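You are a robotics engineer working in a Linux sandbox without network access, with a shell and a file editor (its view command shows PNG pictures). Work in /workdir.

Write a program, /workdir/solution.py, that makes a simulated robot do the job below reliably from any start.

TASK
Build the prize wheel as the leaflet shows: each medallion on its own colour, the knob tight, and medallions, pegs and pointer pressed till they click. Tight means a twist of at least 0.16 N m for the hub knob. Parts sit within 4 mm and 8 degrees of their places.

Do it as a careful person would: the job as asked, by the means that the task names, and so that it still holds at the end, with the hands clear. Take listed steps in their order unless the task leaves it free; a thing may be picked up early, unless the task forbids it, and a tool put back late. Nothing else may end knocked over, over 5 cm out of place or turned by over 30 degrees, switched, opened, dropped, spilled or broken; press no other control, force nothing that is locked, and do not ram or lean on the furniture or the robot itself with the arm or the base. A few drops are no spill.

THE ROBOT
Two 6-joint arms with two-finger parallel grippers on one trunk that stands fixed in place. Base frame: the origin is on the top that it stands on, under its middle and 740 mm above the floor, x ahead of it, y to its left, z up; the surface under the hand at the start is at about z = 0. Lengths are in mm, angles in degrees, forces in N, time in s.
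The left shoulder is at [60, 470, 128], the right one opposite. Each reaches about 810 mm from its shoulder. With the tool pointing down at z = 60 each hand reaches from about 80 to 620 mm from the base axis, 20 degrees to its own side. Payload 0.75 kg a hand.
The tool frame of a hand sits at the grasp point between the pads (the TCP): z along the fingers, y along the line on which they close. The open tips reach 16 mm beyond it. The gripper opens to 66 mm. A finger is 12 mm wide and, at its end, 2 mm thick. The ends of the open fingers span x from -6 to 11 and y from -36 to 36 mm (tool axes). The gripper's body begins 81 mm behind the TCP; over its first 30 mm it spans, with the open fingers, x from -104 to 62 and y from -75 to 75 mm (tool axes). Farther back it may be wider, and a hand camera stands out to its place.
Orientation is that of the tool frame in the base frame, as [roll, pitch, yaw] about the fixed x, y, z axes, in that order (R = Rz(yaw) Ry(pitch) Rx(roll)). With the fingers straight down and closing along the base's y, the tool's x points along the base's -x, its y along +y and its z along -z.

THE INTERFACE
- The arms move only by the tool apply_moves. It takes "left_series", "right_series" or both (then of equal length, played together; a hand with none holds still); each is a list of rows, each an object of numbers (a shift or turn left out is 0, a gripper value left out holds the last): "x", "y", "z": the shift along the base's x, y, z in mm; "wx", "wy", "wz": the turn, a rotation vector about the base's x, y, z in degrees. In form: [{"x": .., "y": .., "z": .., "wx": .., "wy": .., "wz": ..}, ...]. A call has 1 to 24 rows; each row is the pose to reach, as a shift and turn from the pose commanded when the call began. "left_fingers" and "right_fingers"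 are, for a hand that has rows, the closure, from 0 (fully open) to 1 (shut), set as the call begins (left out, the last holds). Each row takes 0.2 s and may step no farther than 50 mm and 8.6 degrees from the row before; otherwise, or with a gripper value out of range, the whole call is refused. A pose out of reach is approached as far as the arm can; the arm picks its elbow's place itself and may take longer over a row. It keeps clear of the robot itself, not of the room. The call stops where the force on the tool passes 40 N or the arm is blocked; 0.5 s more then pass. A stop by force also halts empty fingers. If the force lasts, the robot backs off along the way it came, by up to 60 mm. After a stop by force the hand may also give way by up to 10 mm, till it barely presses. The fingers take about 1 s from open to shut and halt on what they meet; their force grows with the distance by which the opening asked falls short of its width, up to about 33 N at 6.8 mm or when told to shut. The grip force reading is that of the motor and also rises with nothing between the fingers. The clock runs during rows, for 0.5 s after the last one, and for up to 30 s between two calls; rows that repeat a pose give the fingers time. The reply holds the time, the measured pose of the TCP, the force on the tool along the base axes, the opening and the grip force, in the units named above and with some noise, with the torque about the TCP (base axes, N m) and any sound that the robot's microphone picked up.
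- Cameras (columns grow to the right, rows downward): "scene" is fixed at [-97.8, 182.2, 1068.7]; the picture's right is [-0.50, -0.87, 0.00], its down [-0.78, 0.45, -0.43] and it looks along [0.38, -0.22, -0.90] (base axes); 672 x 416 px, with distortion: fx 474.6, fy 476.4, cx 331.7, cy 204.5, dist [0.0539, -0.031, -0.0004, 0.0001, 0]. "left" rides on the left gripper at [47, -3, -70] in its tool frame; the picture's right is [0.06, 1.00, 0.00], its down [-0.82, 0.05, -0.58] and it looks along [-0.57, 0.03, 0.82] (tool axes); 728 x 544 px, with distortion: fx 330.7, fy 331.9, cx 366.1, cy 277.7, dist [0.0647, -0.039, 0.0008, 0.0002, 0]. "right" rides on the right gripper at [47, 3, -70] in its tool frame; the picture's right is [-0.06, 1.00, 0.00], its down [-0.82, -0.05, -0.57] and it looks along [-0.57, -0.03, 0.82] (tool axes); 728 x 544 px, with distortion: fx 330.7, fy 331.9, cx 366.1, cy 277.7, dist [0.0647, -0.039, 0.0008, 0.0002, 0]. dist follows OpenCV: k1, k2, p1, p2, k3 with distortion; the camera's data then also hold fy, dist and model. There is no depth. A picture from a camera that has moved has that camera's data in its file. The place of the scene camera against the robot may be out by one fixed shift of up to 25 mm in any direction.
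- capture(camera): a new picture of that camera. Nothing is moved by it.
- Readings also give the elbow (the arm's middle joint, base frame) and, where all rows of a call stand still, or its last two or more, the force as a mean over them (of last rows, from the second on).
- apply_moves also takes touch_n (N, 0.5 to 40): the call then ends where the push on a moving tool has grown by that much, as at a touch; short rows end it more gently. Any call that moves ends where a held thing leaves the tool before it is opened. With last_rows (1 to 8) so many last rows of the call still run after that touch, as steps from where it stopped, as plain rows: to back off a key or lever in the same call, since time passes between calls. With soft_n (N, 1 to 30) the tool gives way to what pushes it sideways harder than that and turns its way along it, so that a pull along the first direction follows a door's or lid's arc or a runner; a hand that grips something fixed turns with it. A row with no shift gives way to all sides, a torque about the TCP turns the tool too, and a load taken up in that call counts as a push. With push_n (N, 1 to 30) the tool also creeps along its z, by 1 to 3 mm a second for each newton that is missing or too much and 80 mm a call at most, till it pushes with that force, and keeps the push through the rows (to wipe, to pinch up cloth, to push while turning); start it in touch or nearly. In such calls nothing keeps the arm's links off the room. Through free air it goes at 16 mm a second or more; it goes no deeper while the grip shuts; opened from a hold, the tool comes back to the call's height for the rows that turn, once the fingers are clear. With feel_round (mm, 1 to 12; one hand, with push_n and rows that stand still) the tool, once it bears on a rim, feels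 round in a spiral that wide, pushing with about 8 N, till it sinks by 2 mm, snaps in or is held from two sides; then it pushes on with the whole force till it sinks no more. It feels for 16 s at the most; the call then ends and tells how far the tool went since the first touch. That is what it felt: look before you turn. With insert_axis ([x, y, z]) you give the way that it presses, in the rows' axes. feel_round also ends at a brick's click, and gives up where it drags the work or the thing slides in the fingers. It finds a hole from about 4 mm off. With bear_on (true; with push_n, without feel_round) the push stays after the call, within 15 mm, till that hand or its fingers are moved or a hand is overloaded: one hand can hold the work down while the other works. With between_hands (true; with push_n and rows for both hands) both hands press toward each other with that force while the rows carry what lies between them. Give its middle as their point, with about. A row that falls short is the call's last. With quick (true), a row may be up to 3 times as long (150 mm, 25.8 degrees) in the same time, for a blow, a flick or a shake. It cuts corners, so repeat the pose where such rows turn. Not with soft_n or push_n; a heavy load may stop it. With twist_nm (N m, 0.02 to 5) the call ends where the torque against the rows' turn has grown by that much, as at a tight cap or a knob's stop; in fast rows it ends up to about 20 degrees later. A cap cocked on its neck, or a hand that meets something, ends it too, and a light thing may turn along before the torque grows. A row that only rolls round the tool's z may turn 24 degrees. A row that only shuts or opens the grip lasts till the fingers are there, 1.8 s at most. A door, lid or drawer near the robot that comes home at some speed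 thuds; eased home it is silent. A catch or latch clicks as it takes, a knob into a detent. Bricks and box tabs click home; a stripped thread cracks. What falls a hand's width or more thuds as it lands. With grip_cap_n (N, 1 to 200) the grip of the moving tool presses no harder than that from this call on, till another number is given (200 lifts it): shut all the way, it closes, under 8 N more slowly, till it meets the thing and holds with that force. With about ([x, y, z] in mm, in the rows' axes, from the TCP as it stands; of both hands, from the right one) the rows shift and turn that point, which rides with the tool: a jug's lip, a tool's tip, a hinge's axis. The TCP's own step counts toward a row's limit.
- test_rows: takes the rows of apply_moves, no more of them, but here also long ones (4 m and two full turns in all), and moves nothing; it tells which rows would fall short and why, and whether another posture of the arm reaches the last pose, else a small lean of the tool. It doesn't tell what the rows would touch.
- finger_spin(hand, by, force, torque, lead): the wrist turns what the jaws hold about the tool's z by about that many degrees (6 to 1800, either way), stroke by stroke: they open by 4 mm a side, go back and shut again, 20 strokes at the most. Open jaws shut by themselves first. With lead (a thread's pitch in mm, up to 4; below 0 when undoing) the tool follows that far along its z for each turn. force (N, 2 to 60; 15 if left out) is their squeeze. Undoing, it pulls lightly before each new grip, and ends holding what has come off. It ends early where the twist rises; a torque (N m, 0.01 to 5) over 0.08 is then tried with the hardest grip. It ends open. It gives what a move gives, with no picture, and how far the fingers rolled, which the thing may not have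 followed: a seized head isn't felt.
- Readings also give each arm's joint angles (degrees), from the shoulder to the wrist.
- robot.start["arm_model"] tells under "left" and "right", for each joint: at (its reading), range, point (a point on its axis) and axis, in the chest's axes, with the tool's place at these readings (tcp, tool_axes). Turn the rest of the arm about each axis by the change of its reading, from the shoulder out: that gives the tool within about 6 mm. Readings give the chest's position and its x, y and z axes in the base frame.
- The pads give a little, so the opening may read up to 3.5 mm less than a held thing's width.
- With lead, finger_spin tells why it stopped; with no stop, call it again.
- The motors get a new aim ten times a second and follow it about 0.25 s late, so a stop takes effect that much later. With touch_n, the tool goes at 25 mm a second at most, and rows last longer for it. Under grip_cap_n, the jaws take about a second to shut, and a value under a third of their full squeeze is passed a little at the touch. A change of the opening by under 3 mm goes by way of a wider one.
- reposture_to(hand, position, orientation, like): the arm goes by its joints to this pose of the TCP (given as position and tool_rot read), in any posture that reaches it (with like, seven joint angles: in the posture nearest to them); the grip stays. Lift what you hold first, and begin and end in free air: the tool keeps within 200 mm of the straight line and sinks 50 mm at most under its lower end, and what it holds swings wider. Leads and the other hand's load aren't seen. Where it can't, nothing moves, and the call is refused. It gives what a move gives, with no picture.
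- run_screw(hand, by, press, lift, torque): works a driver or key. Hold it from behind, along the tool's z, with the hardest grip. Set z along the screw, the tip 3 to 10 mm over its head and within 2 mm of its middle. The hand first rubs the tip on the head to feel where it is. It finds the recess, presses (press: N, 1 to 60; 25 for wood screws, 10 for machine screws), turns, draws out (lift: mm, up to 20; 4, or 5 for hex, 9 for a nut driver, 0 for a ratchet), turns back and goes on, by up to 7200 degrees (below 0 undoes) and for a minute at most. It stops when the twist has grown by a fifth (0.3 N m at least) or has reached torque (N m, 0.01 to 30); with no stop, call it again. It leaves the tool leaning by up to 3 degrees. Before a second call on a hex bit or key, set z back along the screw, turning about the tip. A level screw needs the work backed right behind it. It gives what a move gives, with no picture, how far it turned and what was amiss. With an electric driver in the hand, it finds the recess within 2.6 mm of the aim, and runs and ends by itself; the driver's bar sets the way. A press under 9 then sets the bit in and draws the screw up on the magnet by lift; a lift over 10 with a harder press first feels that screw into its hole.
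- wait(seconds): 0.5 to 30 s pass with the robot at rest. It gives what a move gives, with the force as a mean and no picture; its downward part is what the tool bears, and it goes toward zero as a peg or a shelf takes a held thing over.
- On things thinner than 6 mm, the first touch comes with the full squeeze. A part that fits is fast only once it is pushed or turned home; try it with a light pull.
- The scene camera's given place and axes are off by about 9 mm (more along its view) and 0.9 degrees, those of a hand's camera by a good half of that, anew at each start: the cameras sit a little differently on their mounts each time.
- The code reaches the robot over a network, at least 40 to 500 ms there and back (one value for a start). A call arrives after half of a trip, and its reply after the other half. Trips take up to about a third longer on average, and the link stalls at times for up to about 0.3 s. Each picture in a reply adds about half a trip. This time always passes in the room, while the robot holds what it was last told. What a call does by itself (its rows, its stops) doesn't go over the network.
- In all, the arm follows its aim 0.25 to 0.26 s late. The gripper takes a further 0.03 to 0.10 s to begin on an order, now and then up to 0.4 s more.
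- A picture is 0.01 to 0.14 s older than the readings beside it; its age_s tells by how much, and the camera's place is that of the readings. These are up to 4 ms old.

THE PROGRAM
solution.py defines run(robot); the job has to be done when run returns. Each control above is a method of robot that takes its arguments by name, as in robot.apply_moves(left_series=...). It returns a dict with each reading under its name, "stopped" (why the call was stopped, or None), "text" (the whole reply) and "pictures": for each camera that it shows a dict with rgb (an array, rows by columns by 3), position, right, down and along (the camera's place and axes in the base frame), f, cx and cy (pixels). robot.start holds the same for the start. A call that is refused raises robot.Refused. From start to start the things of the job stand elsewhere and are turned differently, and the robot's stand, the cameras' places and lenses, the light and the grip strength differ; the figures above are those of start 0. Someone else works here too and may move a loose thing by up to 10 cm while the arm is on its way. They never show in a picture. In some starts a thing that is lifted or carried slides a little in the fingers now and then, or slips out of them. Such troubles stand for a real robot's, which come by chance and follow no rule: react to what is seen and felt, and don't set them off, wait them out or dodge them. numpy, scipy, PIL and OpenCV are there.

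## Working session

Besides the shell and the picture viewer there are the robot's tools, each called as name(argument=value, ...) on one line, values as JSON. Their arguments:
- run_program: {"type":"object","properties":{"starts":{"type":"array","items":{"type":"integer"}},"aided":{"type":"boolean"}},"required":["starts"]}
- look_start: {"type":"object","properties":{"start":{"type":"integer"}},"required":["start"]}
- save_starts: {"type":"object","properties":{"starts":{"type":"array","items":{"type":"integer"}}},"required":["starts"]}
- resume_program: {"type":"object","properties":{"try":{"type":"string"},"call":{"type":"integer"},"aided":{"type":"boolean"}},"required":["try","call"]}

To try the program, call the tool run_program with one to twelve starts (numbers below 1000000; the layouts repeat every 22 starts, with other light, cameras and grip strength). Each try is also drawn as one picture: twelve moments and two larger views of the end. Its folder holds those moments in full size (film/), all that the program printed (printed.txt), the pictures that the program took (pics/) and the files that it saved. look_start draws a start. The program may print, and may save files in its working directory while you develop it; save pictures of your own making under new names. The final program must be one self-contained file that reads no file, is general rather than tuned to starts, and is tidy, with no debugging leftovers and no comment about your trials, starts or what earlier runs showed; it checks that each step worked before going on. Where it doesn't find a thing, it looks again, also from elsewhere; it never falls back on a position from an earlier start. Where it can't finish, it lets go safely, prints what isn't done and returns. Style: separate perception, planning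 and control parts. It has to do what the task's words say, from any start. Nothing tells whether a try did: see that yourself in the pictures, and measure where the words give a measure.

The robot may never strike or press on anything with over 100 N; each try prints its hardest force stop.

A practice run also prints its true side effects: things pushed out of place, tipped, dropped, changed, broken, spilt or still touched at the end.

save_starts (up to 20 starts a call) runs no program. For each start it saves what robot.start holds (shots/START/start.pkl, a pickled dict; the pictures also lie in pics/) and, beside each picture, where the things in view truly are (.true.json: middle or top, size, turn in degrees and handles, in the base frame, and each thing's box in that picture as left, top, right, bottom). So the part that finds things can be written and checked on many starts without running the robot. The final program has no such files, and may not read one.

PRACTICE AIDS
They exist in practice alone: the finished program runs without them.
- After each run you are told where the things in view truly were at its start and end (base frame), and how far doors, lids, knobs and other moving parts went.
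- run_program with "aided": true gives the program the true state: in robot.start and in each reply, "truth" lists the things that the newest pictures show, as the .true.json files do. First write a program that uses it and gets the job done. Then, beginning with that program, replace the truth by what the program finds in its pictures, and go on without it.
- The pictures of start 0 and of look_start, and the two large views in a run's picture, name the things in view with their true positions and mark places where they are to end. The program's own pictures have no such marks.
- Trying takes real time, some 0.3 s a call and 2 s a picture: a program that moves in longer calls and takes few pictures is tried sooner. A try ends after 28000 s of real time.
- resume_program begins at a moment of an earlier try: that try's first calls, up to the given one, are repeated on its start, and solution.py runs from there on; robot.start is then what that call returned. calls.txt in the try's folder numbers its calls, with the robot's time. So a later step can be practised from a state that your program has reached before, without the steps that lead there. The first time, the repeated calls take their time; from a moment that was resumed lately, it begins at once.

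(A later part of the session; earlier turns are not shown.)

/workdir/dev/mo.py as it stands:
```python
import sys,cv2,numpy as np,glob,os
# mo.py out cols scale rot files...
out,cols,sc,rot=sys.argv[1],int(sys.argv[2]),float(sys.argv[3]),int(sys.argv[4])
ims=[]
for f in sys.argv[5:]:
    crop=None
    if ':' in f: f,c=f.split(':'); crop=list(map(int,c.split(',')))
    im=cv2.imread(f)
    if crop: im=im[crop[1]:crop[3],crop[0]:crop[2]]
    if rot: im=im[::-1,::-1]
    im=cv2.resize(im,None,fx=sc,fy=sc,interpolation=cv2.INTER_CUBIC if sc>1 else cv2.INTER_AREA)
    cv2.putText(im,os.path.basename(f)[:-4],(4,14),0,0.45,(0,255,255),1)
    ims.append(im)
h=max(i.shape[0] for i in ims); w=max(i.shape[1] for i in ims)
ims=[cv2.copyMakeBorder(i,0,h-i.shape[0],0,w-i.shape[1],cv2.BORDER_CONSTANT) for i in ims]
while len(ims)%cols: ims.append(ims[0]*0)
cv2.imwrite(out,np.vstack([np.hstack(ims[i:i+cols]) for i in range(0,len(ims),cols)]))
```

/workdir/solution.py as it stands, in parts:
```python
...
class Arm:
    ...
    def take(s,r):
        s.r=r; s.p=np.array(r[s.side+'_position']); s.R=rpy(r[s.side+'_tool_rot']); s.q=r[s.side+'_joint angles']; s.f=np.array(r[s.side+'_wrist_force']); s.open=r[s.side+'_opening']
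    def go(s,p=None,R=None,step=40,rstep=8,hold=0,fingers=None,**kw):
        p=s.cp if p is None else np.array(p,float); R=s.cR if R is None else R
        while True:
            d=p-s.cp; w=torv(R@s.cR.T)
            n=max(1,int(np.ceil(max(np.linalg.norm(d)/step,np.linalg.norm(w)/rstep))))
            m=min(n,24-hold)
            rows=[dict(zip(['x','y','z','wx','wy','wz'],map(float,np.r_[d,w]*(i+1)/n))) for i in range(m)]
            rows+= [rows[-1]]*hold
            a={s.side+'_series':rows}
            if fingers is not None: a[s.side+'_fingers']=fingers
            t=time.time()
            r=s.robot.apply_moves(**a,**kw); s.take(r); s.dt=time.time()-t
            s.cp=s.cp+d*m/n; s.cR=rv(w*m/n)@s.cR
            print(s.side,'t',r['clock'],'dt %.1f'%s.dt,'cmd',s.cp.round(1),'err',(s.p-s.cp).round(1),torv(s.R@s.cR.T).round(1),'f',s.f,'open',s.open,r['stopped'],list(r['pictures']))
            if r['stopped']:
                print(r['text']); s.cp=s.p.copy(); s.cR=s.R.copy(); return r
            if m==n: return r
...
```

View /workdir/out/a.png

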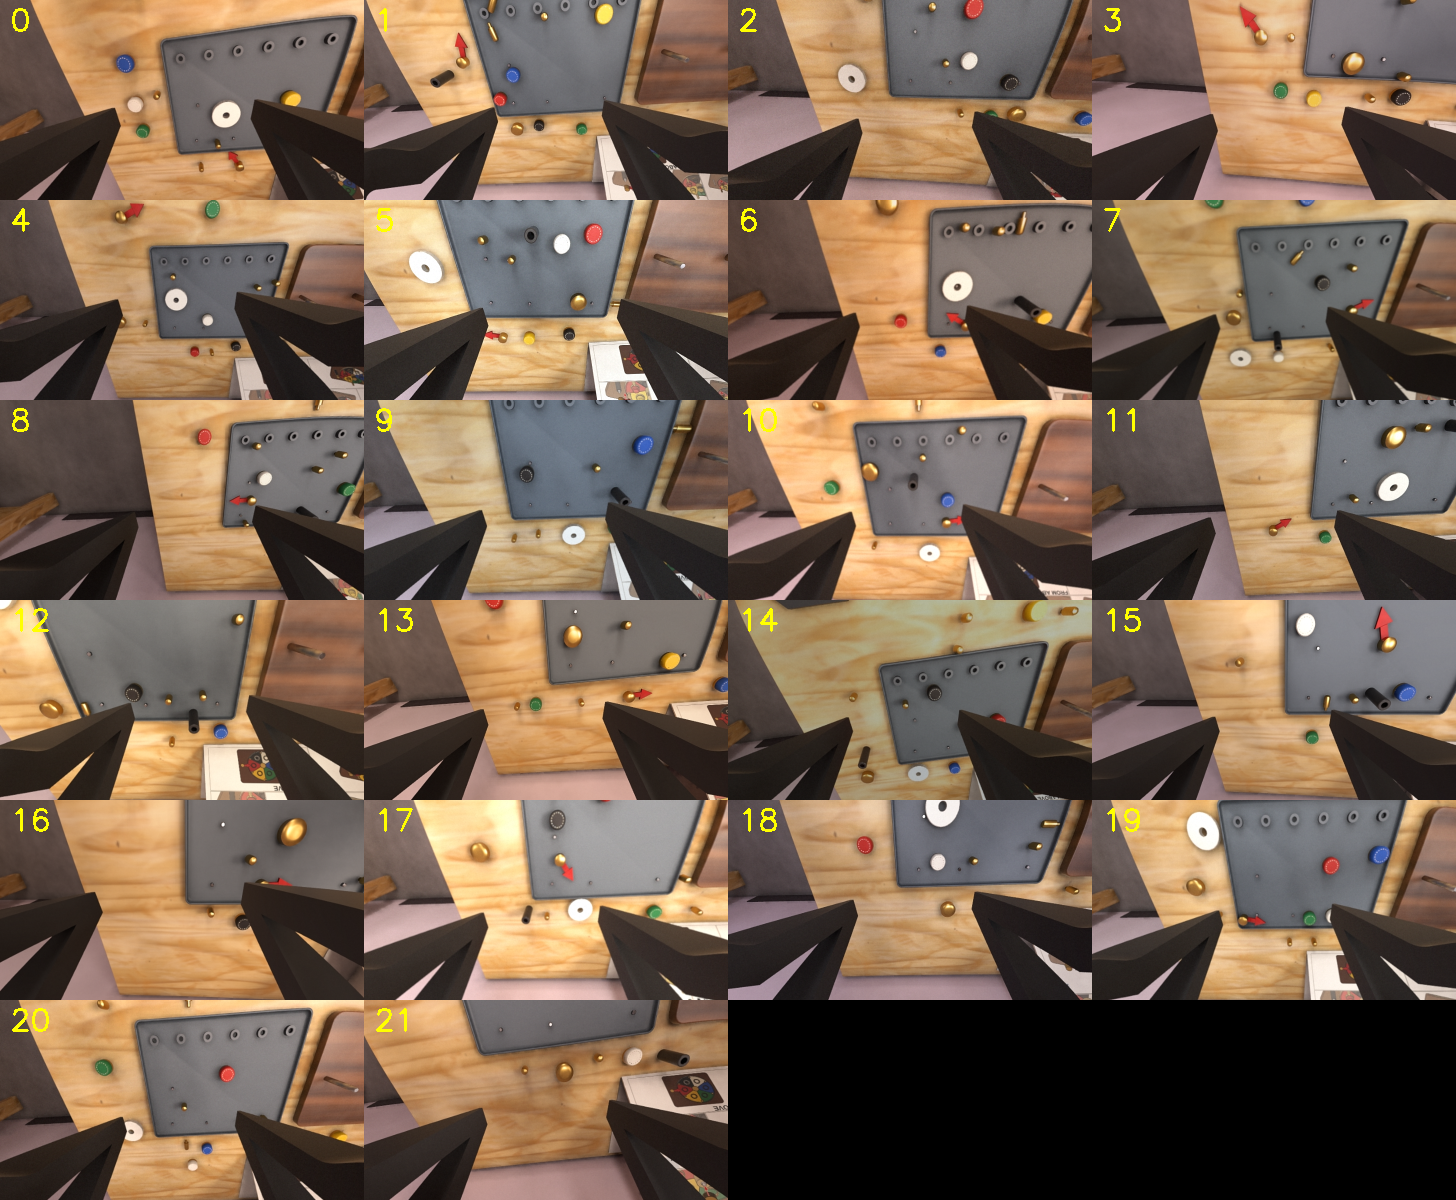

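```bash
cd /workdir; cat > dev/lib0.py <<'E'
import numpy as np, cv2, time, pickle
from scipy.spatial.transform import Rotation as Rot
np.set_printoptions(suppress=True,precision=2,linewidth=200)
def rpy(a): return Rot.from_euler('xyz',a,degrees=True).as_matrix()
def rv(v): return Rot.from_rotvec(np.array(v,float),degrees=True).as_matrix()
def torv(R): return Rot.from_matrix(R).as_rotvec(degrees=True)
DOWN=np.diag([-1.,1,-1])
def down(yaw=0,pitch=0,roll=0): return rv([0,0,yaw])@rv([0,pitch,0])@rv([roll,0,0])@DOWN
J=[0,1,3,4,5,6]
class Kin:
    def __init__(s,m):
        s.q0=np.array(m['at'])[J]; s.rng=np.array(m['range'])[J]; s.pt=np.array(m['point'])[J]+[0,0,128]; s.ax=np.array(m['axis'])[J]
        s.ax/=np.linalg.norm(s.ax,axis=1)[:,None]
        s.tcp=np.array(m['tcp'])+[0,0,128]; u,_,v=np.linalg.svd(np.array(m['tool_axes']).T); s.R0=u@v
    def fk(s,q,jac=False):
        R=np.eye(3); t=np.zeros(3); P=[];A=[]
        for i in range(6):
            P.append(R@s.pt[i]+t); A.append(R@s.ax[i])
            Ri=cv2.Rodrigues(s.ax[i]*np.radians(q[i]-s.q0[i]))[0]
            t=t+R@(s.pt[i]-Ri@s.pt[i]); R=R@Ri
        p=R@s.tcp+t
        if not jac: return p,R@s.R0
        P=np.array(P);A=np.array(A)
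        return p,R@s.R0,np.vstack([np.cross(A,p-P).T*np.pi/180,A.T]),P,A
    def ik(s,p,R,q):
        q=np.array(q,float)
        for _ in range(40):
            a,B,Jm,_,_=s.fk(q,True); e=np.r_[p-a,torv(R@B.T)]
            if np.abs(e).max()<1e-3: return q
            d=np.linalg.solve(Jm.T@Jm+1e-4*np.eye(6),Jm.T@e); q=q+d*min(1,20/np.abs(d).max())
        return None
LOG=[]
STD=('clock','left_','right_','chest','left joints','right joints')
def extra(r): return [l for l in r['text'].split('\n') if not l.startswith(STD)]
class Arm:
    def __init__(s,robot,side,model=None):
        s.robot=robot; s.side=side; s.take(robot.start); s.cp=s.p.copy(); s.cR=s.R.copy()
        s.kin=Kin((model or robot.start['arm_model'])[side])
    def take(s,r):
        s.r=r; s.p=np.array(r[s.side+'_position']); s.R=rpy(r[s.side+'_tool_rot']); s.q=np.array(r[s.side+'_joint angles'])[J]; s.f=np.array(r[s.side+'_wrist_force']); s.open=r[s.side+'_opening']; s.tq=np.array(r[s.side+'_torque'])
    def log(s,tag):
        LOG.append(dict(tag=tag,side=s.side,cp=s.cp.copy(),cR=s.cR.copy(),p=s.p,R=s.R,q=s.q,f=s.f,tq=s.tq,open=s.open,t=s.r['clock']))
    def show(s):
        print(s.side,'t',s.r['clock'],'p',s.p,'err',(s.p-s.cp).round(1),torv(s.R@s.cR.T).round(1),'f',s.f,s.tq,'open',s.open,s.r[s.side+'_grip_force'],s.r['stopped'],extra(s.r))
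    def go(s,p=None,R=None,step=40,rstep=8,hold=0,fingers=None,tag='go',**kw):
        p=s.cp if p is None else np.array(p,float); R=s.cR if R is None else R
        while True:
            d=p-s.cp; w=torv(R@s.cR.T)
            n=max(1,int(np.ceil(max(np.linalg.norm(d)/step,np.linalg.norm(w)/rstep))))
            m=min(n,24-hold)
            rows=[dict(zip(['x','y','z','wx','wy','wz'],map(float,np.r_[d,w]*(i+1)/n))) for i in range(m)]
            rows+= [rows[-1]]*hold
            a={s.side+'_series':rows}
            if fingers is not None: a[s.side+'_fingers']=fingers
            r=s.robot.apply_moves(**a,**kw); s.take(r)
            s.cp=s.cp+d*m/n; s.cR=rv(w*m/n)@s.cR
            s.log(tag); s.show()
            if r['stopped'] or np.linalg.norm(s.p-s.cp)>25 or 'push_n' in kw:
                s.cp=s.p.copy(); s.cR=s.R.copy(); return r
            if m==n: return r
    def sync(s,p,R):
        r=s.robot.reposture_to(hand=s.side,position=list(map(float,p)),orientation=list(map(float,Rot.from_matrix(R).as_euler('xyz',degrees=True))))
        s.take(r); s.cp=np.array(p,float); s.cR=R; s.log('sync'); s.show()
    def pic(s,tag='pic'):
        r=s.robot.capture(camera=s.side); s.log(tag); LOG[-1]['pic']=r['pictures'][s.side]; LOG[-1]['truth']=r.get('truth'); return r
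def save(robot): pickle.dump(dict(log=LOG,start=robot.start),open('log.pkl','wb'))
E
cat dev/lib0.py - > solution.py <<'E'
def run(robot):
    try: work(robot)
    finally: save(robot)
def work(robot):
    rng=np.random.default_rng(1)
    T={t['name']:np.array(t['centre']) for t in robot.start['truth']}
    L=Arm(robot,'left'); Rr=Arm(robot,'right')
    print(robot.test_rows(left_series=[{'x':500}])['text'])
    print(robot.test_rows(left_series=[{'x':5}]))
    print(robot.test_rows(right_series=[{'x':-150,'z':-220}]))
    W=T['prize wheel']
    L.sync(W+[0,0,200],down(-20)); Rr.sync([330,-250,220],down(30))
    for A,c,y0 in ((L,W,-20),(Rr,T['wheel base']+[0,-220,-20],45)):
        n=0
        while n<28:
            R=down(y0+rng.uniform(-90,90),rng.uniform(-15,30),rng.uniform(-15,15))
            look=R@np.array([-.35,0,.94])
            p=c+rng.uniform(-25,25,3)*[1,1,0]-look*rng.uniform(170,300)-R@np.array([47,0,-70])
            q=A.kin.ik(p,R,A.q)
            if p[2]<(80 if A is L else 125) or p[0]>440 or q is None or (q<A.kin.rng[:,0]+5).any() or (q>A.kin.rng[:,1]-5).any() or q[2]<25: continue
            n+=1
            A.go(p,R,hold=1); A.pic()
        A.go(c+[0,0,130],down(y0))
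        for f in (0.25,0.5,0.75,1,0):
            A.go(fingers=f,hold=1); A.pic('fing')
    A=L
    A.go(W+[0,0,70],down(-20))
    p0=A.cp.copy(); R0=A.cR.copy()
    q0=A.kin.ik(p0,R0,A.q)
    for j in range(6):
        amp=[1,1,1.5,3,3,4][j]
        for k in [1,.75,.5,.25,0,-.25,-.5,-.75,-1,-.5,0,.5,1,0]:
            q=q0.copy(); q[j]+=k*amp
            A.go(*A.kin.fk(q),tag='fr%d'%j)
            if k in (1,-1): A.pic('back%d'%j)
E
```

```text
(no output)
```

run_program(starts=[0,5,14], aided=true)

```text
start 0: the program ran to its end; ended at 317 s after 242 calls; force stops 0; side effects: none; picture: runs/004_start0/film.png
truly, at the start (base frame, mm): wheel base middle [358.0, 40.0, 45.0], turned -90.0 degrees; nylon bearing middle [386.0, -299.0, 10.0], turned 112.0 degrees; prize wheel middle [373.0, 316.0, 20.0], turned -60.0 degrees; long spacer middle [495.0, 57.0, 29.0], turned -103.0 degrees; red medallion middle [165.0, -375.0, 11.0], turned -103.0 degrees; yellow medallion middle [366.0, -188.0, 15.0], turned -4.0 degrees; green medallion middle [407.0, -472.0, 11.0], turned 142.0 degrees; blue medallion middle [275.0, -468.0, 11.0], turned 102.0 degrees; white medallion middle [347.0, -471.0, 11.0], turned -126.0 degrees; hub knob middle [156.0, -165.0, 9.0], turned -68.0 degrees; black medallion middle [190.0, -267.0, 11.0], turned 89.0 degrees; brass peg middle [500.0, 141.0, 15.0], turned -75.0 degrees; brass peg middle [189.0, -424.0, 15.0], turned -10.0 degrees; brass peg middle [152.0, -117.0, 15.0], turned 141.0 degrees; brass peg middle [448.0, -316.0, 19.0], turned 136.0 degrees; brass peg middle [516.0, -355.0, 15.0], turned -59.0 degrees
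truly, at the end (base frame, mm): wheel base middle [358.0, 40.0, 45.0], turned -90.0 degrees; nylon bearing middle [386.0, -299.0, 10.0], turned 112.0 degrees; prize wheel middle [373.0, 316.0, 20.0], turned -60.0 degrees; long spacer middle [495.0, 57.0, 29.0], turned -103.0 degrees; red medallion middle [165.0, -375.0, 11.0], turned -103.0 degrees; yellow medallion middle [366.0, -188.0, 15.0], turned -4.0 degrees; green medallion middle [407.0, -472.0, 11.0], turned 142.0 degrees; blue medallion middle [275.0, -468.0, 11.0], turned 102.0 degrees; white medallion middle [347.0, -471.0, 11.0], turned -126.0 degrees; hub knob middle [156.0, -165.0, 9.0], turned -68.0 degrees; black medallion middle [190.0, -267.0, 11.0], turned 89.0 degrees; brass peg middle [500.0, 141.0, 15.0], turned -75.0 degrees; brass peg middle [189.0, -424.0, 15.0], turned -10.0 degrees; brass peg middle [152.0, -117.0, 15.0], turned 141.0 degrees; brass peg middle [448.0, -316.0, 19.0], turned 136.0 degrees; brass peg middle [516.0, -355.0, 15.0], turned -59.0 degrees
65.9 0.1 None []
left t 296.0 p [375.2 315.5  82.7] err [-2.5  1.8 -7.4] [0.6 1.1 0.1] f [ 0.1 -0.7 -1.6] [-0.01 -0.12  0.04] open 65.9 0.0 None []
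left t 297.0 p [371.5 317.5  82.9] err [-1.5  1.5 -7.1] [0.4 0.9 0.1] f [ 3.3 -2.4 -0.8] [-0.03 -0.1   0.  ] open 65.9 0.0 None []
left t 298.1 p [366.3 320.   83.2] err [-2.   1.7 -6.9] [0.5 1.  0.1] f [ 0.9  0.2 -2.1] [ 0.   -0.11 -0.03] open 65.9 0.1 None []
left t 299.2 p [362.3 322.1  83.4] err [-1.3  1.5 -6.9] [0.5 0.8 0.1] f [ 1.8 -0.5 -0.5] [-0.01 -0.1  -0.06] open 65.9 0.0 None []
left t 300.8 p [369.6 317.7  83. ] err [-3.4  1.7 -7. ] [0.5 1.3 0.1] f [ 3.5 -1.2 -0.3] [0.1  0.08 0.04] open 65.9 0.1 None []
left t 301.8 p [370.1 317.2  83. ] err [-2.9  1.2 -7. ] [ 0.3  1.2 -0.8] f [ 3.3 -0.9  0.2] [ 0.12  0.1  -0.18] open 65.9 0.0 None []
left t 303.3 p [369.6 317.5  83.1] err [-3.4  1.5 -6.9] [0.4 1.3 0.3] f [-0.1 -0.8 -1.1] [ 0.02 -0.11  0.02] open 65.9 0.1 None []
left t 304.4 p [369.8 317.4  83.1] err [-3.2  1.4 -6.9] [0.4 1.2 0.3] f [ 1.7 -2.5  0.5] [0.13 0.08 0.1 ] open 65.9 0.1 None []
left t 305.4 p [370.1 317.2  83.1] err [-2.9  1.2 -6.9] [0.3 1.2 0.4] f [ 1.8 -1.1 -0.6] [0.13 0.12 0.04] open 65.9 0.0 None []
left t 306.5 p [369.6 317.4  83.1] err [-3.4  1.4 -6.9] [0.4 1.4 0.4] f [ 1.4 -2.  -0.7] [0.08 0.07 0.09] open 65.9 0.0 None []
left t 307.6 p [370.3 317.6  83.2] err [-2.7  1.6 -6.8] [0.4 1.1 0.5] f [ 1.5 -0.8 -0.9] [-0.08 -0.09  0.14] open 65.9 0.0 None []
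left t 308.7 p [370.6 318.4  83.3] err [-2.4  2.4 -6.7] [0.6 1.  0.4] f [ 2.9 -0.2 -0.8] [0.13 0.06 0.09] open 65.9 0.1 None []
left t 309.8 p [370.8 318.3  83.3] err [-2.2  2.3 -6.7] [0.6 0.9 0.7] f [-0.2 -0.1 -0.8] [-0.02 -0.09  0.09] open 65.9 0.0 None []
left t 310.9 p [370.4 318.4  83.4] err [-2.6  2.4 -6.6] [0.7 1.1 0.6] f [-0.2 -1.   0.4] [0.1  0.1  0.09] open 65.9 0.0 None []
left t 312.4 p [370.8 318.1  83.4] err [-2.2  2.1 -6.6] [ 0.6  0.9 -0.2] f [ 4.  -1.   0.3] [ 0.08  0.09 -0.12] open 65.9 0.0 None []
left t 313.4 p [370.1 318.4  83.5] err [-2.9  2.4 -6.5] [ 0.6  1.2 -0.3] f [-2.2  2.3 -0.7] [ 0.   -0.13 -0.16] open 65.9 0.0 None []
left t 314.5 p [370.4 318.1  83.5] err [-2.6  2.1 -6.5] [ 0.6  1.1 -0.4] f [ 2.8 -1.4  0.2] [ 0.11  0.09 -0.15] open 65.9 0.1 None []
left t 315.7 p [369.4 318.1  83.5] err [-3.6  2.1 -6.5] [ 0.7  1.3 -0.5] f [-1.4  0.7 -1. ] [-0.01  0.   -0.16] open 65.9 0.0 None []
left t 317.2 p [370.5 317.7  83.5] err [-2.5  1.7 -6.5] [0.5 1.1 0.4] f [ 3.1 -1.8 -0.7] [0.08 0.1  0.08] open 65.9 0.0 None []

start 5: the program ran to its end; ended at 244 s after 242 calls; force stops 0; side effects: none; picture: runs/004_start5/film.png
truly, at the start (base frame, mm): wheel base middle [308.0, 90.0, 45.0], turned -90.0 degrees; nylon bearing middle [328.0, -412.0, 6.0], turned 49.0 degrees; prize wheel middle [324.0, 401.0, 20.0], turned -67.0 degrees; long spacer middle [274.0, -215.0, 33.0], turned -10.0 degrees; red medallion middle [276.0, -120.0, 15.0], turned 20.0 degrees; yellow medallion middle [482.0, -236.0, 11.0], turned 26.0 degrees; green medallion middle [134.0, -96.0, 11.0], turned -98.0 degrees; blue medallion middle [171.0, -349.0, 11.0], turned -51.0 degrees; white medallion middle [289.0, -169.0, 15.0], turned 162.0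 degrees; hub knob middle [391.0, -130.0, 13.0], turned -30.0 degrees; black medallion middle [471.0, -143.0, 11.0], turned -140.0 degrees; brass peg middle [136.0, -221.0, 15.0], turned 109.0 degrees; brass peg middle [216.0, -210.0, 10.0], turned 149.0 degrees; brass peg middle [311.0, -253.0, 19.0], turned 61.0 degrees; brass peg middle [283.0, -295.0, 19.0], turned 86.0 degrees; brass peg middle [141.0, -290.0, 15.0], turned -33.0 degrees
truly, at the end (base frame, mm): wheel base middle [308.0, 90.0, 45.0], turned -90.0 degrees; nylon bearing middle [328.0, -412.0, 6.0], turned 49.0 degrees; prize wheel middle [324.0, 401.0, 20.0], turned -67.0 degrees; long spacer middle [274.0, -215.0, 33.0], turned -10.0 degrees; red medallion middle [276.0, -120.0, 15.0], turned 20.0 degrees; yellow medallion middle [482.0, -236.0, 11.0], turned 26.0 degrees; green medallion middle [134.0, -96.0, 11.0], turned -98.0 degrees; blue medallion middle [171.0, -349.0, 11.0], turned -51.0 degrees; white medallion middle [289.0, -169.0, 15.0], turned 162.0 degrees; hub knob middle [391.0, -130.0, 13.0], turned -30.0 degrees; brass peg middle [136.0, -221.0, 15.0], turned 109.0 degrees; brass peg middle [216.0, -210.0, 10.0], turned 149.0 degrees; brass peg middle [311.0, -253.0, 19.0], turned 61.0 degrees; brass peg middle [283.0, -295.0, 19.0], turned 86.0 degrees; brass peg middle [141.0, -290.0, 15.0], turned -33.0 degrees; brass peg middle [400.0, -50.0, 6.0], turned 176.0 degrees
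 t 229.2 p [325.9 400.3  84.9] err [-3.2  0.6 -5.2] [ 0.2  1.1 -0. ] f [-0.2  0.5 -2.1] [-0.03 -0.12  0.04] open 65.9 0.0 None []
left t 230.0 p [321.1 401.4  84.9] err [-2.9  0.4 -5.1] [0.2 1.  0. ] f [ 0.   0.  -1.2] [-0.04 -0.1   0.  ] open 65.9 0.0 None []
left t 230.8 p [316.2 402.6  85.1] err [-2.7  0.3 -5. ] [0.3 0.9 0. ] f [ 0.   0.5 -0.7] [-0.03 -0.14  0.04] open 65.9 0.0 None []
left t 231.6 p [310.2 404.3  85.5] err [-3.7  0.7 -4.8] [0.3 1.2 0. ] f [-2.6  1.6 -1.7] [-0.05 -0.06 -0.08] open 65.9 0.1 None []
left t 232.5 p [319.9 402.2  85.3] err [-4.1  1.2 -4.7] [0.4 1.3 0. ] f [ 0.8 -0.6 -0.2] [ 0.    0.09 -0.01] open 65.9 0.1 None []
left t 233.3 p [320.7 401.6  85.1] err [-3.3  0.6 -4.9] [ 0.3  1.1 -0.7] f [ 1.3 -0.6 -0.4] [ 0.05 -0.06 -0.19] open 65.9 0.1 None []
left t 234.2 p [320.8 402.6  85.1] err [-3.2  1.6 -4.9] [0.5 1.  0.3] f [0.1 0.  0.1] [-0.14 -0.02  0.08] open 65.9 0.1 None []
left t 235.0 p [320.8 402.5  85.1] err [-3.2  1.5 -4.9] [0.5 1.  0.6] f [ 1.7 -0.6 -0.7] [ 0.04 -0.11  0.11] open 65.9 0.0 None []
left t 235.8 p [320.8 402.5  85.1] err [-3.2  1.5 -4.9] [0.5 1.  0.5] f [ 2.6 -0.1 -0.6] [ 0.06 -0.14  0.06] open 65.9 0.1 None []
left t 236.6 p [320.8 402.4  85.2] err [-3.2  1.4 -4.8] [0.5 1.  0.4] f [ 2.3 -0.4 -0.9] [ 0.04 -0.11  0.09] open 65.9 0.0 None []
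left t 237.4 p [320.8 402.4  85.2] err [-3.2  1.4 -4.8] [0.5 1.  0.4] f [-1.2  0.4 -1.2] [ 0.08 -0.13  0.06] open 65.9 0.1 None []
left t 238.2 p [320.8 402.3  85.2] err [-3.2  1.3 -4.8] [0.5 1.  0.2] f [ 2.  -1.7 -0.8] [ 0.03 -0.13  0.1 ] open 65.9 0.0 None []
left t 239.0 p [320.7 402.3  85.2] err [-3.3  1.3 -4.8] [0.5 1.  0.4] f [ 1.4 -0.3 -1.8] [ 0.07 -0.1   0.08] open 65.9 0.1 None []
left t 239.8 p [320.7 402.3  85.2] err [-3.3  1.3 -4.8] [0.4 1.  0.4] f [ 1.6 -1.6 -0.8] [ 0.01 -0.12  0.11] open 65.9 0.0 None []
left t 240.7 p [320.7 402.1  85.3] err [-3.3  1.1 -4.7] [ 0.4  1.  -0.5] f [-0.6  1.1 -1.6] [ 0.02 -0.14 -0.15] open 65.9 0.0 None []
left t 241.5 p [320.9 401.8  85.5] err [-3.1  0.8 -4.5] [ 0.4  1.  -0.3] f [-1.1  0.7 -1. ] [ 0.03 -0.09 -0.19] open 65.9 0.0 None []
left t 242.3 p [320.9 401.6  85.5] err [-3.1  0.6 -4.5] [ 0.3  1.  -0.5] f [-1.3  0.5 -1.7] [ 0.03 -0.13 -0.16] open 65.9 0.0 None []
left t 243.1 p [320.9 401.5  85.6] err [-3.1  0.5 -4.4] [ 0.3  1.1 -0.6] f [ 2.5 -0.2 -1.3] [ 0.05 -0.11 -0.17] open 65.9 0.1 None []
left t 244.0 p [320.9 401.5  85.6] err [-3.1  0.5 -4.4] [0.3 1.1 0.3] f [ 1.5 -1.5 -0.7] [ 0.01 -0.14  0.09] open 65.9 0.2 None []

start 14: the program ran to its end; ended at 301 s after 242 calls; force stops 0; side effects: none; picture: runs/004_start14/film.png
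truly, at the start (base frame, mm): wheel base middle [358.0, 40.0, 45.0], turned -90.0 degrees; nylon bearing middle [517.0, -359.0, 6.0], turned -107.0 degrees; prize wheel middle [354.0, 347.0, 20.0], turned -89.0 degrees; long spacer middle [425.0, -472.0, 29.0], turned 89.0 degrees; red medallion middle [386.0, -180.0, 15.0], turned -144.0 degrees; yellow medallion middle [205.0, -152.0, 11.0], turned -138.0 degrees; green medallion middle [390.0, -243.0, 15.0], turned -157.0 degrees; blue medallion middle [511.0, -265.0, 11.0], turned -100.0 degrees; white medallion middle [149.0, -350.0, 11.0], turned 7.0 degrees; hub knob middle [507.0, -490.0, 9.0], turned -72.0 degrees; black medallion middle [307.0, -311.0, 15.0], turned 66.0 degrees; brass peg middle [241.0, -270.0, 15.0], turned -37.0 degrees; brass peg middle [295.0, -459.0, 15.0], turned -177.0 degrees; brass peg middle [208.0, -100.0, 15.0], turned 36.0 degrees; brass peg middle [201.0, -259.0, 15.0], turned -32.0 degrees; brass peg middle [432.0, -107.0, 15.0], turned -38.0 degrees
truly, at the end (base frame, mm): wheel base middle [358.0, 40.0, 45.0], turned -90.0 degrees; nylon bearing middle [517.0, -359.0, 6.0], turned -107.0 degrees; prize wheel middle [354.0, 347.0, 20.0], turned -89.0 degrees; long spacer middle [425.0, -472.0, 29.0], turned 89.0 degrees; red medallion middle [386.0, -180.0, 15.0], turned -144.0 degrees; yellow medallion middle [205.0, -152.0, 11.0], turned -138.0 degrees; green medallion middle [390.0, -243.0, 15.0], turned -157.0 degrees; blue medallion middle [511.0, -265.0, 11.0], turned -100.0 degrees; white medallion middle [149.0, -350.0, 11.0], turned 7.0 degrees; hub knob middle [507.0, -490.0, 9.0], turned -72.0 degrees; black medallion middle [307.0, -311.0, 15.0],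 turned 66.0 degrees; brass peg middle [241.0, -270.0, 15.0], turned -37.0 degrees; brass peg middle [208.0, -100.0, 15.0], turned 36.0 degrees; brass peg middle [201.0, -259.0, 15.0], turned -32.0 degrees; brass peg middle [432.0, -107.0, 15.0], turned -38.0 degrees; brass peg middle [319.0, -367.0, 19.0], turned 56.0 degrees
eft t 281.4 p [356.1 345.3  83.7] err [-2.7  0.3 -6.4] [0.3 1.  0.1] f [ 1.5 -1.  -1.2] [-0.02 -0.1   0.03] open 65.6 0.1 None []
left t 282.4 p [351.8 347.5  83.8] err [-2.2  0.5 -6.2] [0.3 0.9 0.1] f [ 1.5 -2.  -1.3] [ 0.   -0.11  0.03] open 65.6 0.0 None []
left t 283.4 p [347.3 349.1  84. ] err [-1.9  0.1 -6.1] [0.3 0.7 0.1] f [ 3.2 -0.5 -1.5] [-0.05 -0.09  0.01] open 65.6 0.1 None []
left t 284.4 p [341.7 351.   84.2] err [-2.7 -0.  -6.1] [0.2 1.  0.2] f [ 0.9 -1.7 -1.6] [ 0.01 -0.15  0.09] open 65.6 0.1 None []
left t 285.9 p [349.5 348.   83.9] err [-4.5  1.  -6.1] [0.5 1.5 0.1] f [-0.6  0.1 -0.4] [-0.06  0.09  0.01] open 65.6 0.0 None []
left t 286.9 p [351.2 347.9  84. ] err [-2.8  0.9 -6. ] [ 0.5  1.  -0.4] f [ 2.9 -0.4 -0.1] [-0.02  0.12 -0.1 ] open 65.6 0.0 None []
left t 288.3 p [351.6 347.8  84. ] err [-2.4  0.8 -6. ] [0.5 0.9 0.7] f [-0.2 -0.9 -0.6] [-0.02 -0.1   0.11] open 65.6 0.1 None []
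left t 289.3 p [351.6 347.8  84. ] err [-2.4  0.8 -6. ] [0.5 0.9 0.6] f [-0.2  0.4 -1.4] [-0.02 -0.09  0.12] open 65.6 0.1 None []
left t 290.3 p [351.6 347.8  84. ] err [-2.4  0.8 -6. ] [0.4 0.9 0.5] f [ 0.2  0.1 -0.7] [-0.02 -0.09  0.12] open 65.6 0.0 None []
left t 291.3 p [351.6 347.8  84.1] err [-2.4  0.8 -5.9] [0.4 0.9 0.3] f [ 0.   0.1 -1.7] [-0.02 -0.1   0.14] open 65.6 0.0 None []
left t 292.3 p [351.6 347.7  84.1] err [-2.4  0.7 -5.9] [0.4 0.9 0.6] f [ 1.3 -1.1 -1. ] [-0.04 -0.09  0.12] open 65.6 0.1 None []
left t 293.3 p [351.6 347.7  84.1] err [-2.4  0.7 -5.9] [0.5 0.9 0.5] f [ 0.4 -0.1 -0.9] [ 0.04 -0.13  0.14] open 65.6 0.0 None []
left t 294.3 p [351.6 347.7  84.1] err [-2.4  0.7 -5.9] [0.5 0.9 0.3] f [-0.3 -0.4 -0.9] [-0.04 -0.06  0.09] open 65.6 0.1 None []
left t 295.3 p [351.6 347.7  84.2] err [-2.4  0.7 -5.8] [0.4 0.9 0.6] f [-0.9  0.1 -1.3] [-0.01 -0.13  0.13] open 65.6 0.1 None []
left t 296.8 p [351.6 347.7  84.2] err [-2.4  0.7 -5.8] [ 0.5  0.9 -0.3] f [ 0.4  0.4 -1.1] [ 0.01 -0.09 -0.15] open 65.6 0.0 None []
left t 297.8 p [351.6 347.6  84.2] err [-2.4  0.6 -5.8] [ 0.4  0.9 -0.4] f [ 0.2  0.5 -0.3] [ 0.   -0.1  -0.13] open 65.6 0.0 None []
left t 298.8 p [351.6 347.6  84.3] err [-2.4  0.6 -5.7] [ 0.4  0.9 -0.5] f [0.4 0.9 0.1] [ 0.02 -0.08 -0.18] open 65.6 0.1 None []
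left t 299.8 p [351.6 347.6  84.3] err [-2.4  0.6 -5.7] [ 0.5  0.9 -0.5] f [ 0.6  0.6 -0.3] [-0.01 -0.09 -0.18] open 65.6 0.0 None []
left t 301.2 p [351.6 347.6  84.3] err [-2.4  0.6 -5.7] [0.4 0.9 0.4] f [ 0.6 -1.5 -1.1] [-0.02 -0.08  0.14] open 65.6 0.0 None []
```

```bash
cd /workdir; ls -la --time-style=full-iso runs/004_start*/ | grep -E "log|printed|solution|files"; head -12 runs/004_start0/printed.txt | cut -c1-700; cat > dev/an1.py <<'E'
import sys; sys.path.insert(0,'dev')
from lib0 import *
import glob
for f in sorted(glob.glob('runs/004_start*/**/log.pkl',recursive=True))[:2]:
    D=pickle.load(open(f,'rb')); K={s:Kin(D['start']['arm_model'][s]) for s in ('left','right')}
    print(f)
    for side in K:
        E=[];last=None
        for l in D['log']:
            if l['side']!=side or 'pic' in l: continue
            k=K[side]; qc=k.ik(l['cp'],l['cR'],l['q']); qm=k.ik(l['p'],l['R'],l['q'])
            if last is not None and l['tag']=='go': E.append((qm-qc,qc-last,qm-l['q']))
            if l['tag'] in('fr0','fr1','fr2') and 'start0' in f: print(l['tag'],(qc-last)[:3],qm-qc)
            last=qc
        E=np.array(E)
        for j in range(6):
            a=E[E[:,1,j]>1,0,j]; b=E[E[:,1,j]<-1,0,j]
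            print(side,j,'+ %.2f %.2f  - %.2f %.2f'%(a.mean(),a.std(),b.mean(),b.std()),'ik-q %.2f %.2f'%(E[:,2,j].mean(),E[:,2,j].std()))
E
python3 dev/an1.py
```

```text
-rw-r--r-- 1 agent agent 103361749 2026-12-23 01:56:16.316483463 +0000 log.pkl
-rw-r--r-- 1 agent agent     25816 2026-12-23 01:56:16.172483470 +0000 printed.txt
-rw-r--r-- 1 agent agent      5394 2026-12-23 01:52:26.670804674 +0000 solution.py
-rw-r--r-- 1 agent agent 103361741 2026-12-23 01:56:05.432483952 +0000 log.pkl
-rw-r--r-- 1 agent agent     25745 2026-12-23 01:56:05.309765407 +0000 printed.txt
-rw-r--r-- 1 agent agent      5394 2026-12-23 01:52:26.027174321 +0000 solution.py
-rw-r--r-- 1 agent agent 103361753 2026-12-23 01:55:48.164484728 +0000 log.pkl
-rw-r--r-- 1 agent agent     25395 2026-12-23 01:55:47.868876583 +0000 printed.txt
-rw-r--r-- 1 agent agent      5394 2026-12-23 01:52:26.546043339 +0000 solution.py
left hand would fall short: row 1 (row 1: joint 5 at its end (1 is at the shoulder); short by 324.0 mm and 0.0 degrees; no clear posture reaches the last pose from here)
{'stopped': None, 'text': 'every row is in reach', 'every row is in reach': '', 'truth': [{'name': 'wheel base', 'centre': [358.0, 40.0, 45.0], 'size': [250.0, 210.0, 91.0], 'yaw': -90.0, 'tilt': 0, 'foot_top_z': [0.0, 91.0]}, {'name': 'nylon bearing', 'centre': [386.0, -299.0, 10.0], 'size': [54.0, 54.0, 12.0], 'yaw': 112.0, 'tilt': 0, 'foot_top_z': [4.0, 16.0]}, {'name': 'prize wheel', 'centre': [373.0, 316.0, 20.0], 'size': [184.0, 184.0, 32.0], 'yaw': -60.0, 'tilt': 0, 'foot_top_z': [4.0, 36.0]}, {'name': 'long spacer', 'centre': [495.0, 57.0, 29.0], 'size': [18.0, 18.0, 58.0], 'yaw': -103.0, 'tilt': 0, 'foot_top_z': [0.0, 58.0]}, {'name': 'red medallion', 'centre': [165.0, -375.0, 11.0]
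{'stopped': None, 'text': "right hand would fall short: row 1 (row 1: the arm would meet the robot's body; short by 64.0 mm and 0.0 degrees; no clear posture reaches the last pose from here)", 'right hand would fall short': "row 1 (row 1: the arm would meet the robot's body; short by 64.0 mm and 0.0 degrees; no clear posture reaches the last pose from here)", 'truth': [{'name': 'wheel base', 'centre': [358.0, 40.0, 45.0], 'size': [250.0, 210.0, 91.0], 'yaw': -90.0, 'tilt': 0, 'foot_top_z': [0.0, 91.0]}, {'name': 'nylon bearing', 'centre': [386.0, -299.0, 10.0], 'size': [54.0, 54.0, 12.0], 'yaw': 112.0, 'tilt': 0, 'foot_top_z': [4.0, 16.0]}, {'name': 'prize wheel', 'centre': [373.0, 316.0, 20
left t 2.5 p [373.4 316.8 218.6] err [ 0.4  0.8 -1.4] [ 0.4  0.4 -0.3] f [ 1.9 -0.6  4.2] [ 0.05  0.07 -0.12] open 65.9 0.0 None []
right t 3.9 p [ 326.4 -253.4  212.7] err [-3.6 -3.4 -7.3] [-1.   1.2 -0.6] f [-7.1 -5.5 -3.8] [-0.05  0.15 -0.13] open 65.9 0.0 None []
left t 5.6 p [395.5 365.  199.1] err [-3.4  0.2 -7. ] [0.5 1.  0.2] f [-10.    1.9  -4. ] [ 0.1  -0.14  0.13] open 65.9 0.1 None []
left t 7.8 p [380.8 345.  192.8] err [ 1.  -0.2 -9. ] [0.4 1.4 0.6] f [10.6 -4.1  2.7] [0.04 0.16 0.12] open 65.9 0.1 None []
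left t 10.2 p [364.2 321.2 135. ] err [ 0.1  0.4 -6.9] [ 0.4  1.2 -0.1] f [ 8.2 -4.5  0.6] [ 0.03  0.17 -0.1 ] open 65.9 0.1 None []
left t 12.7 p [356.9 281.6 177.6] err [-2.3  2.6 -6.3] [0.8 0.9 0.3] f [-8.4  7.9 -4.3] [-0.15 -0.12  0.08] open 65.9 0.0 None []
left t 17.8 p [320.8 214.5 188.2] err [ 1.4 -0.6 -8.9] [ 1.1  1.2 -0.1] f [ 7.6 -7.9  2.8] [ 0.07  0.13 -0.05] open 65.9 0.1 None []
left t 21.0 p [345.8 298.5 118.5] err [-1.3 -0.4 -6.4] [ 0.6  1.1 -0. ] f [ 6.2 -6.   1.5] [0.12 0.03 0.16] open 65.9 0.0 None []
left t 23.7 p [371.3 326.8 113. ] err [-4.2  0.7 -6.3] [ 0.3  1.  -0.7] f [-8.4  3.6 -2.3] [-0.04 -0.2  -0.15] open 65.9 0.0 None []
runs/004_start0/log.pkl
fr0 [ 1. -0.  0.] [-0.36  0.34  0.22  0.17 -0.07 -0.23]
fr0 [-0.25  0.    0.  ] [-0.1   0.41  0.22  0.18 -0.04 -0.23]
fr0 [-0.25  0.    0.  ] [ 0.13  0.43  0.23  0.18 -0.08 -0.25]
fr0 [-0.25  0.   -0.  ] [ 0.11  0.52  0.14  0.2   0.13 -0.23]
fr0 [-0.25 -0.    0.  ] [ 0.07  0.5   0.25  0.2   0.03 -0.32]
fr0 [-0.25 -0.    0.  ] [ 0.05  0.5   0.23  0.18 -0.14 -0.38]
fr0 [-0.25  0.   -0.  ] [ 0.32  0.48  0.25 -0.24  0.09 -0.08]
fr0 [-0.25 -0.    0.  ] [ 0.39  0.53  0.24 -0.24  0.06 -0.15]
fr0 [-0.25 -0.    0.  ] [ 0.43  0.47  0.33 -0.24  0.02 -0.06]
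fr0 [ 0.5  0.  -0. ] [-0.09  0.48  0.34 -0.25 -0.09 -0.08]
fr0 [ 0.5 -0.   0. ] [-0.21  0.52  0.29 -0.25 -0.08  0.2 ]
fr0 [0.5 0.  0. ] [-0.32  0.52  0.34 -0.22  0.07  0.18]
fr0 [ 0.5 -0.   0. ] [-0.27  0.47  0.4  -0.25 -0.14  0.14]
fr0 [-1.  0. -0.] [ 0.21  0.55  0.36 -0.24 -0.08  0.11]
fr1 [-0.  1. -0.] [ 0.15  0.05  0.38 -0.19 -0.2   0.04]
fr1 [ 0.   -0.25  0.  ] [ 0.14  0.26  0.51 -0.17 -0.1   0.01]
fr1 [ 0.   -0.25  0.  ] [ 0.19  0.57  0.46 -0.25  0.1   0.09]
fr1 [ 0.   -0.25  0.  ] [ 0.2   0.84  0.45 -0.24  0.19  0.1 ]
fr1 [ 0.   -0.25  0.  ] [ 0.19  1.11  0.43 -0.24  0.19  0.1 ]
fr1 [-0.   -0.25  0.  ] [ 0.16  1.33  0.45 -0.14  0.1   0.12]
fr1 [-0.   -0.25  0.  ] [ 0.16  1.57  0.44 -0.14  0.11  0.12]
fr1 [ 0.   -0.25  0.  ] [ 0.18  1.56  0.4  -0.15  0.32  0.15]
fr1 [-0.   -0.25 -0.  ] [ 0.11  1.3   0.41 -0.03  0.    0.03]
fr1 [ 0.   0.5 -0. ] [ 0.12  0.8   0.36 -0.03  0.05  0.03]
fr1 [-0.   0.5 -0. ] [ 0.11  0.28  0.39 -0.03  0.04  0.03]
fr1 [-0.   0.5 -0. ] [ 0.1   0.25  0.38  0.02 -0.02 -0.01]
fr1 [0.  0.5 0. ] [ 0.12  0.32  0.4  -0.    0.1   0.02]
fr1 [ 0. -1.  0.] [ 0.1   1.35  0.39  0.02  0.28 -0.01]
fr2 [-0.  -0.   1.5] [ 0.06  1.22  0.05 -0.   -0.06  0.05]
fr2 [ 0.    0.   -0.37] [0.06 1.16 0.52 0.02 0.11 0.04]
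fr2 [ 0.   -0.   -0.37] [0.1  1.17 0.69 0.01 0.2  0.09]
fr2 [ 0.   -0.   -0.37] [ 0.02  1.2   0.87  0.18 -0.05 -0.07]
fr2 [-0.   -0.   -0.38] [ 0.03  1.17  0.78  0.15  0.25 -0.04]
fr2 [-0.   -0.   -0.37] [-0.06  1.16  0.97  0.23  0.14 -0.16]
fr2 [ 0.    0.   -0.38] [-0.01  1.17  0.88 -0.06  0.11 -0.09]
fr2 [-0.   -0.   -0.37] [-0.01  1.19  0.89  0.02  0.16 -0.12]
fr2 [-0.    0.   -0.38] [-0.09  1.16  0.84  0.21  0.29 -0.18]
fr2 [0.   0.   0.75] [-0.05  1.19  0.01  0.17  0.04 -0.12]
fr2 [-0.   -0.    0.75] [-0.09  1.1   0.02  0.14  0.07 -0.15]
fr2 [-0.    0.    0.75] [-0.1   1.08  0.05  0.11  0.02 -0.16]
fr2 [-0.    0.    0.75] [-0.07  1.02  0.09  0.09 -0.01 -0.11]
fr2 [-0.  -0.  -1.5] [-0.12  1.05  0.96 -0.09  0.11 -0.18]
left 0 + -0.17 0.07  - 0.15 0.12 ik-q -0.01 0.04
left 1 + 0.44 0.39  - 1.21 0.31 ik-q 0.00 0.05
left 2 + -0.00 0.17  - 0.94 0.40 ik-q -0.01 0.05
left 3 + -0.07 0.16  - 0.23 0.12 ik-q -0.00 0.05
left 4 + -0.22 0.20  - 0.05 0.20 ik-q -0.01 0.05
left 5 + -0.41 0.14  - 0.38 0.16 ik-q -0.00 0.04
right 0 + -0.17 0.07  - 0.19 0.15 ik-q -0.00 0.03
right 1 + 0.38 0.10  - 1.43 0.37 ik-q -0.00 0.04
right 2 + 0.08 0.30  - 1.03 0.22 ik-q 0.00 0.05
right 3 + -0.21 0.16  - 0.13 0.14 ik-q -0.00 0.05
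right 4 + -0.14 0.20  - 0.12 0.22 ik-q 0.01 0.04
right 5 + -0.30 0.15  - 0.40 0.20 ik-q 0.01 0.04
runs/004_start14/log.pkl
left 0 + -0.21 0.12  - 0.30 0.07 ik-q -0.00 0.04
left 1 + 0.38 0.30  - 1.16 0.29 ik-q -0.01 0.05
left 2 + 0.03 0.17  - 0.90 0.33 ik-q 0.00 0.04
left 3 + -0.11 0.14  - 0.21 0.16 ik-q 0.02 0.04
left 4 + -0.11 0.18  - 0.16 0.16 ik-q 0.00 0.04
left 5 + -0.37 0.09  - 0.45 0.26 ik-q 0.01 0.04
right 0 + -0.19 0.11  - 0.13 0.17 ik-q -0.00 0.04
right 1 + 0.38 0.12  - 1.35 0.30 ik-q -0.01 0.04
right 2 + 0.19 0.30  - 1.02 0.16 ik-q -0.01 0.05
right 3 + -0.20 0.19  - 0.09 0.15 ik-q -0.00 0.04
right 4 + -0.15 0.18  - 0.10 0.22 ik-q 0.01 0.04
right 5 + -0.43 0.14  - 0.38 0.15 ik-q -0.01 0.04
```

```bash
cd /workdir; df -h . | tail -1; P=runs/003_start0/pics; python3 dev/mo.py out/a.png 2 3.2 1 $P/007_left.png:250,110,490,350 $P/007_left.png:60,0,300,240  $P/026_right.png:290,150,530,390 $P/041_right.png:280,120,520,360
```

```text
/dev/vda        252G  2.0G   80G   3% /
```

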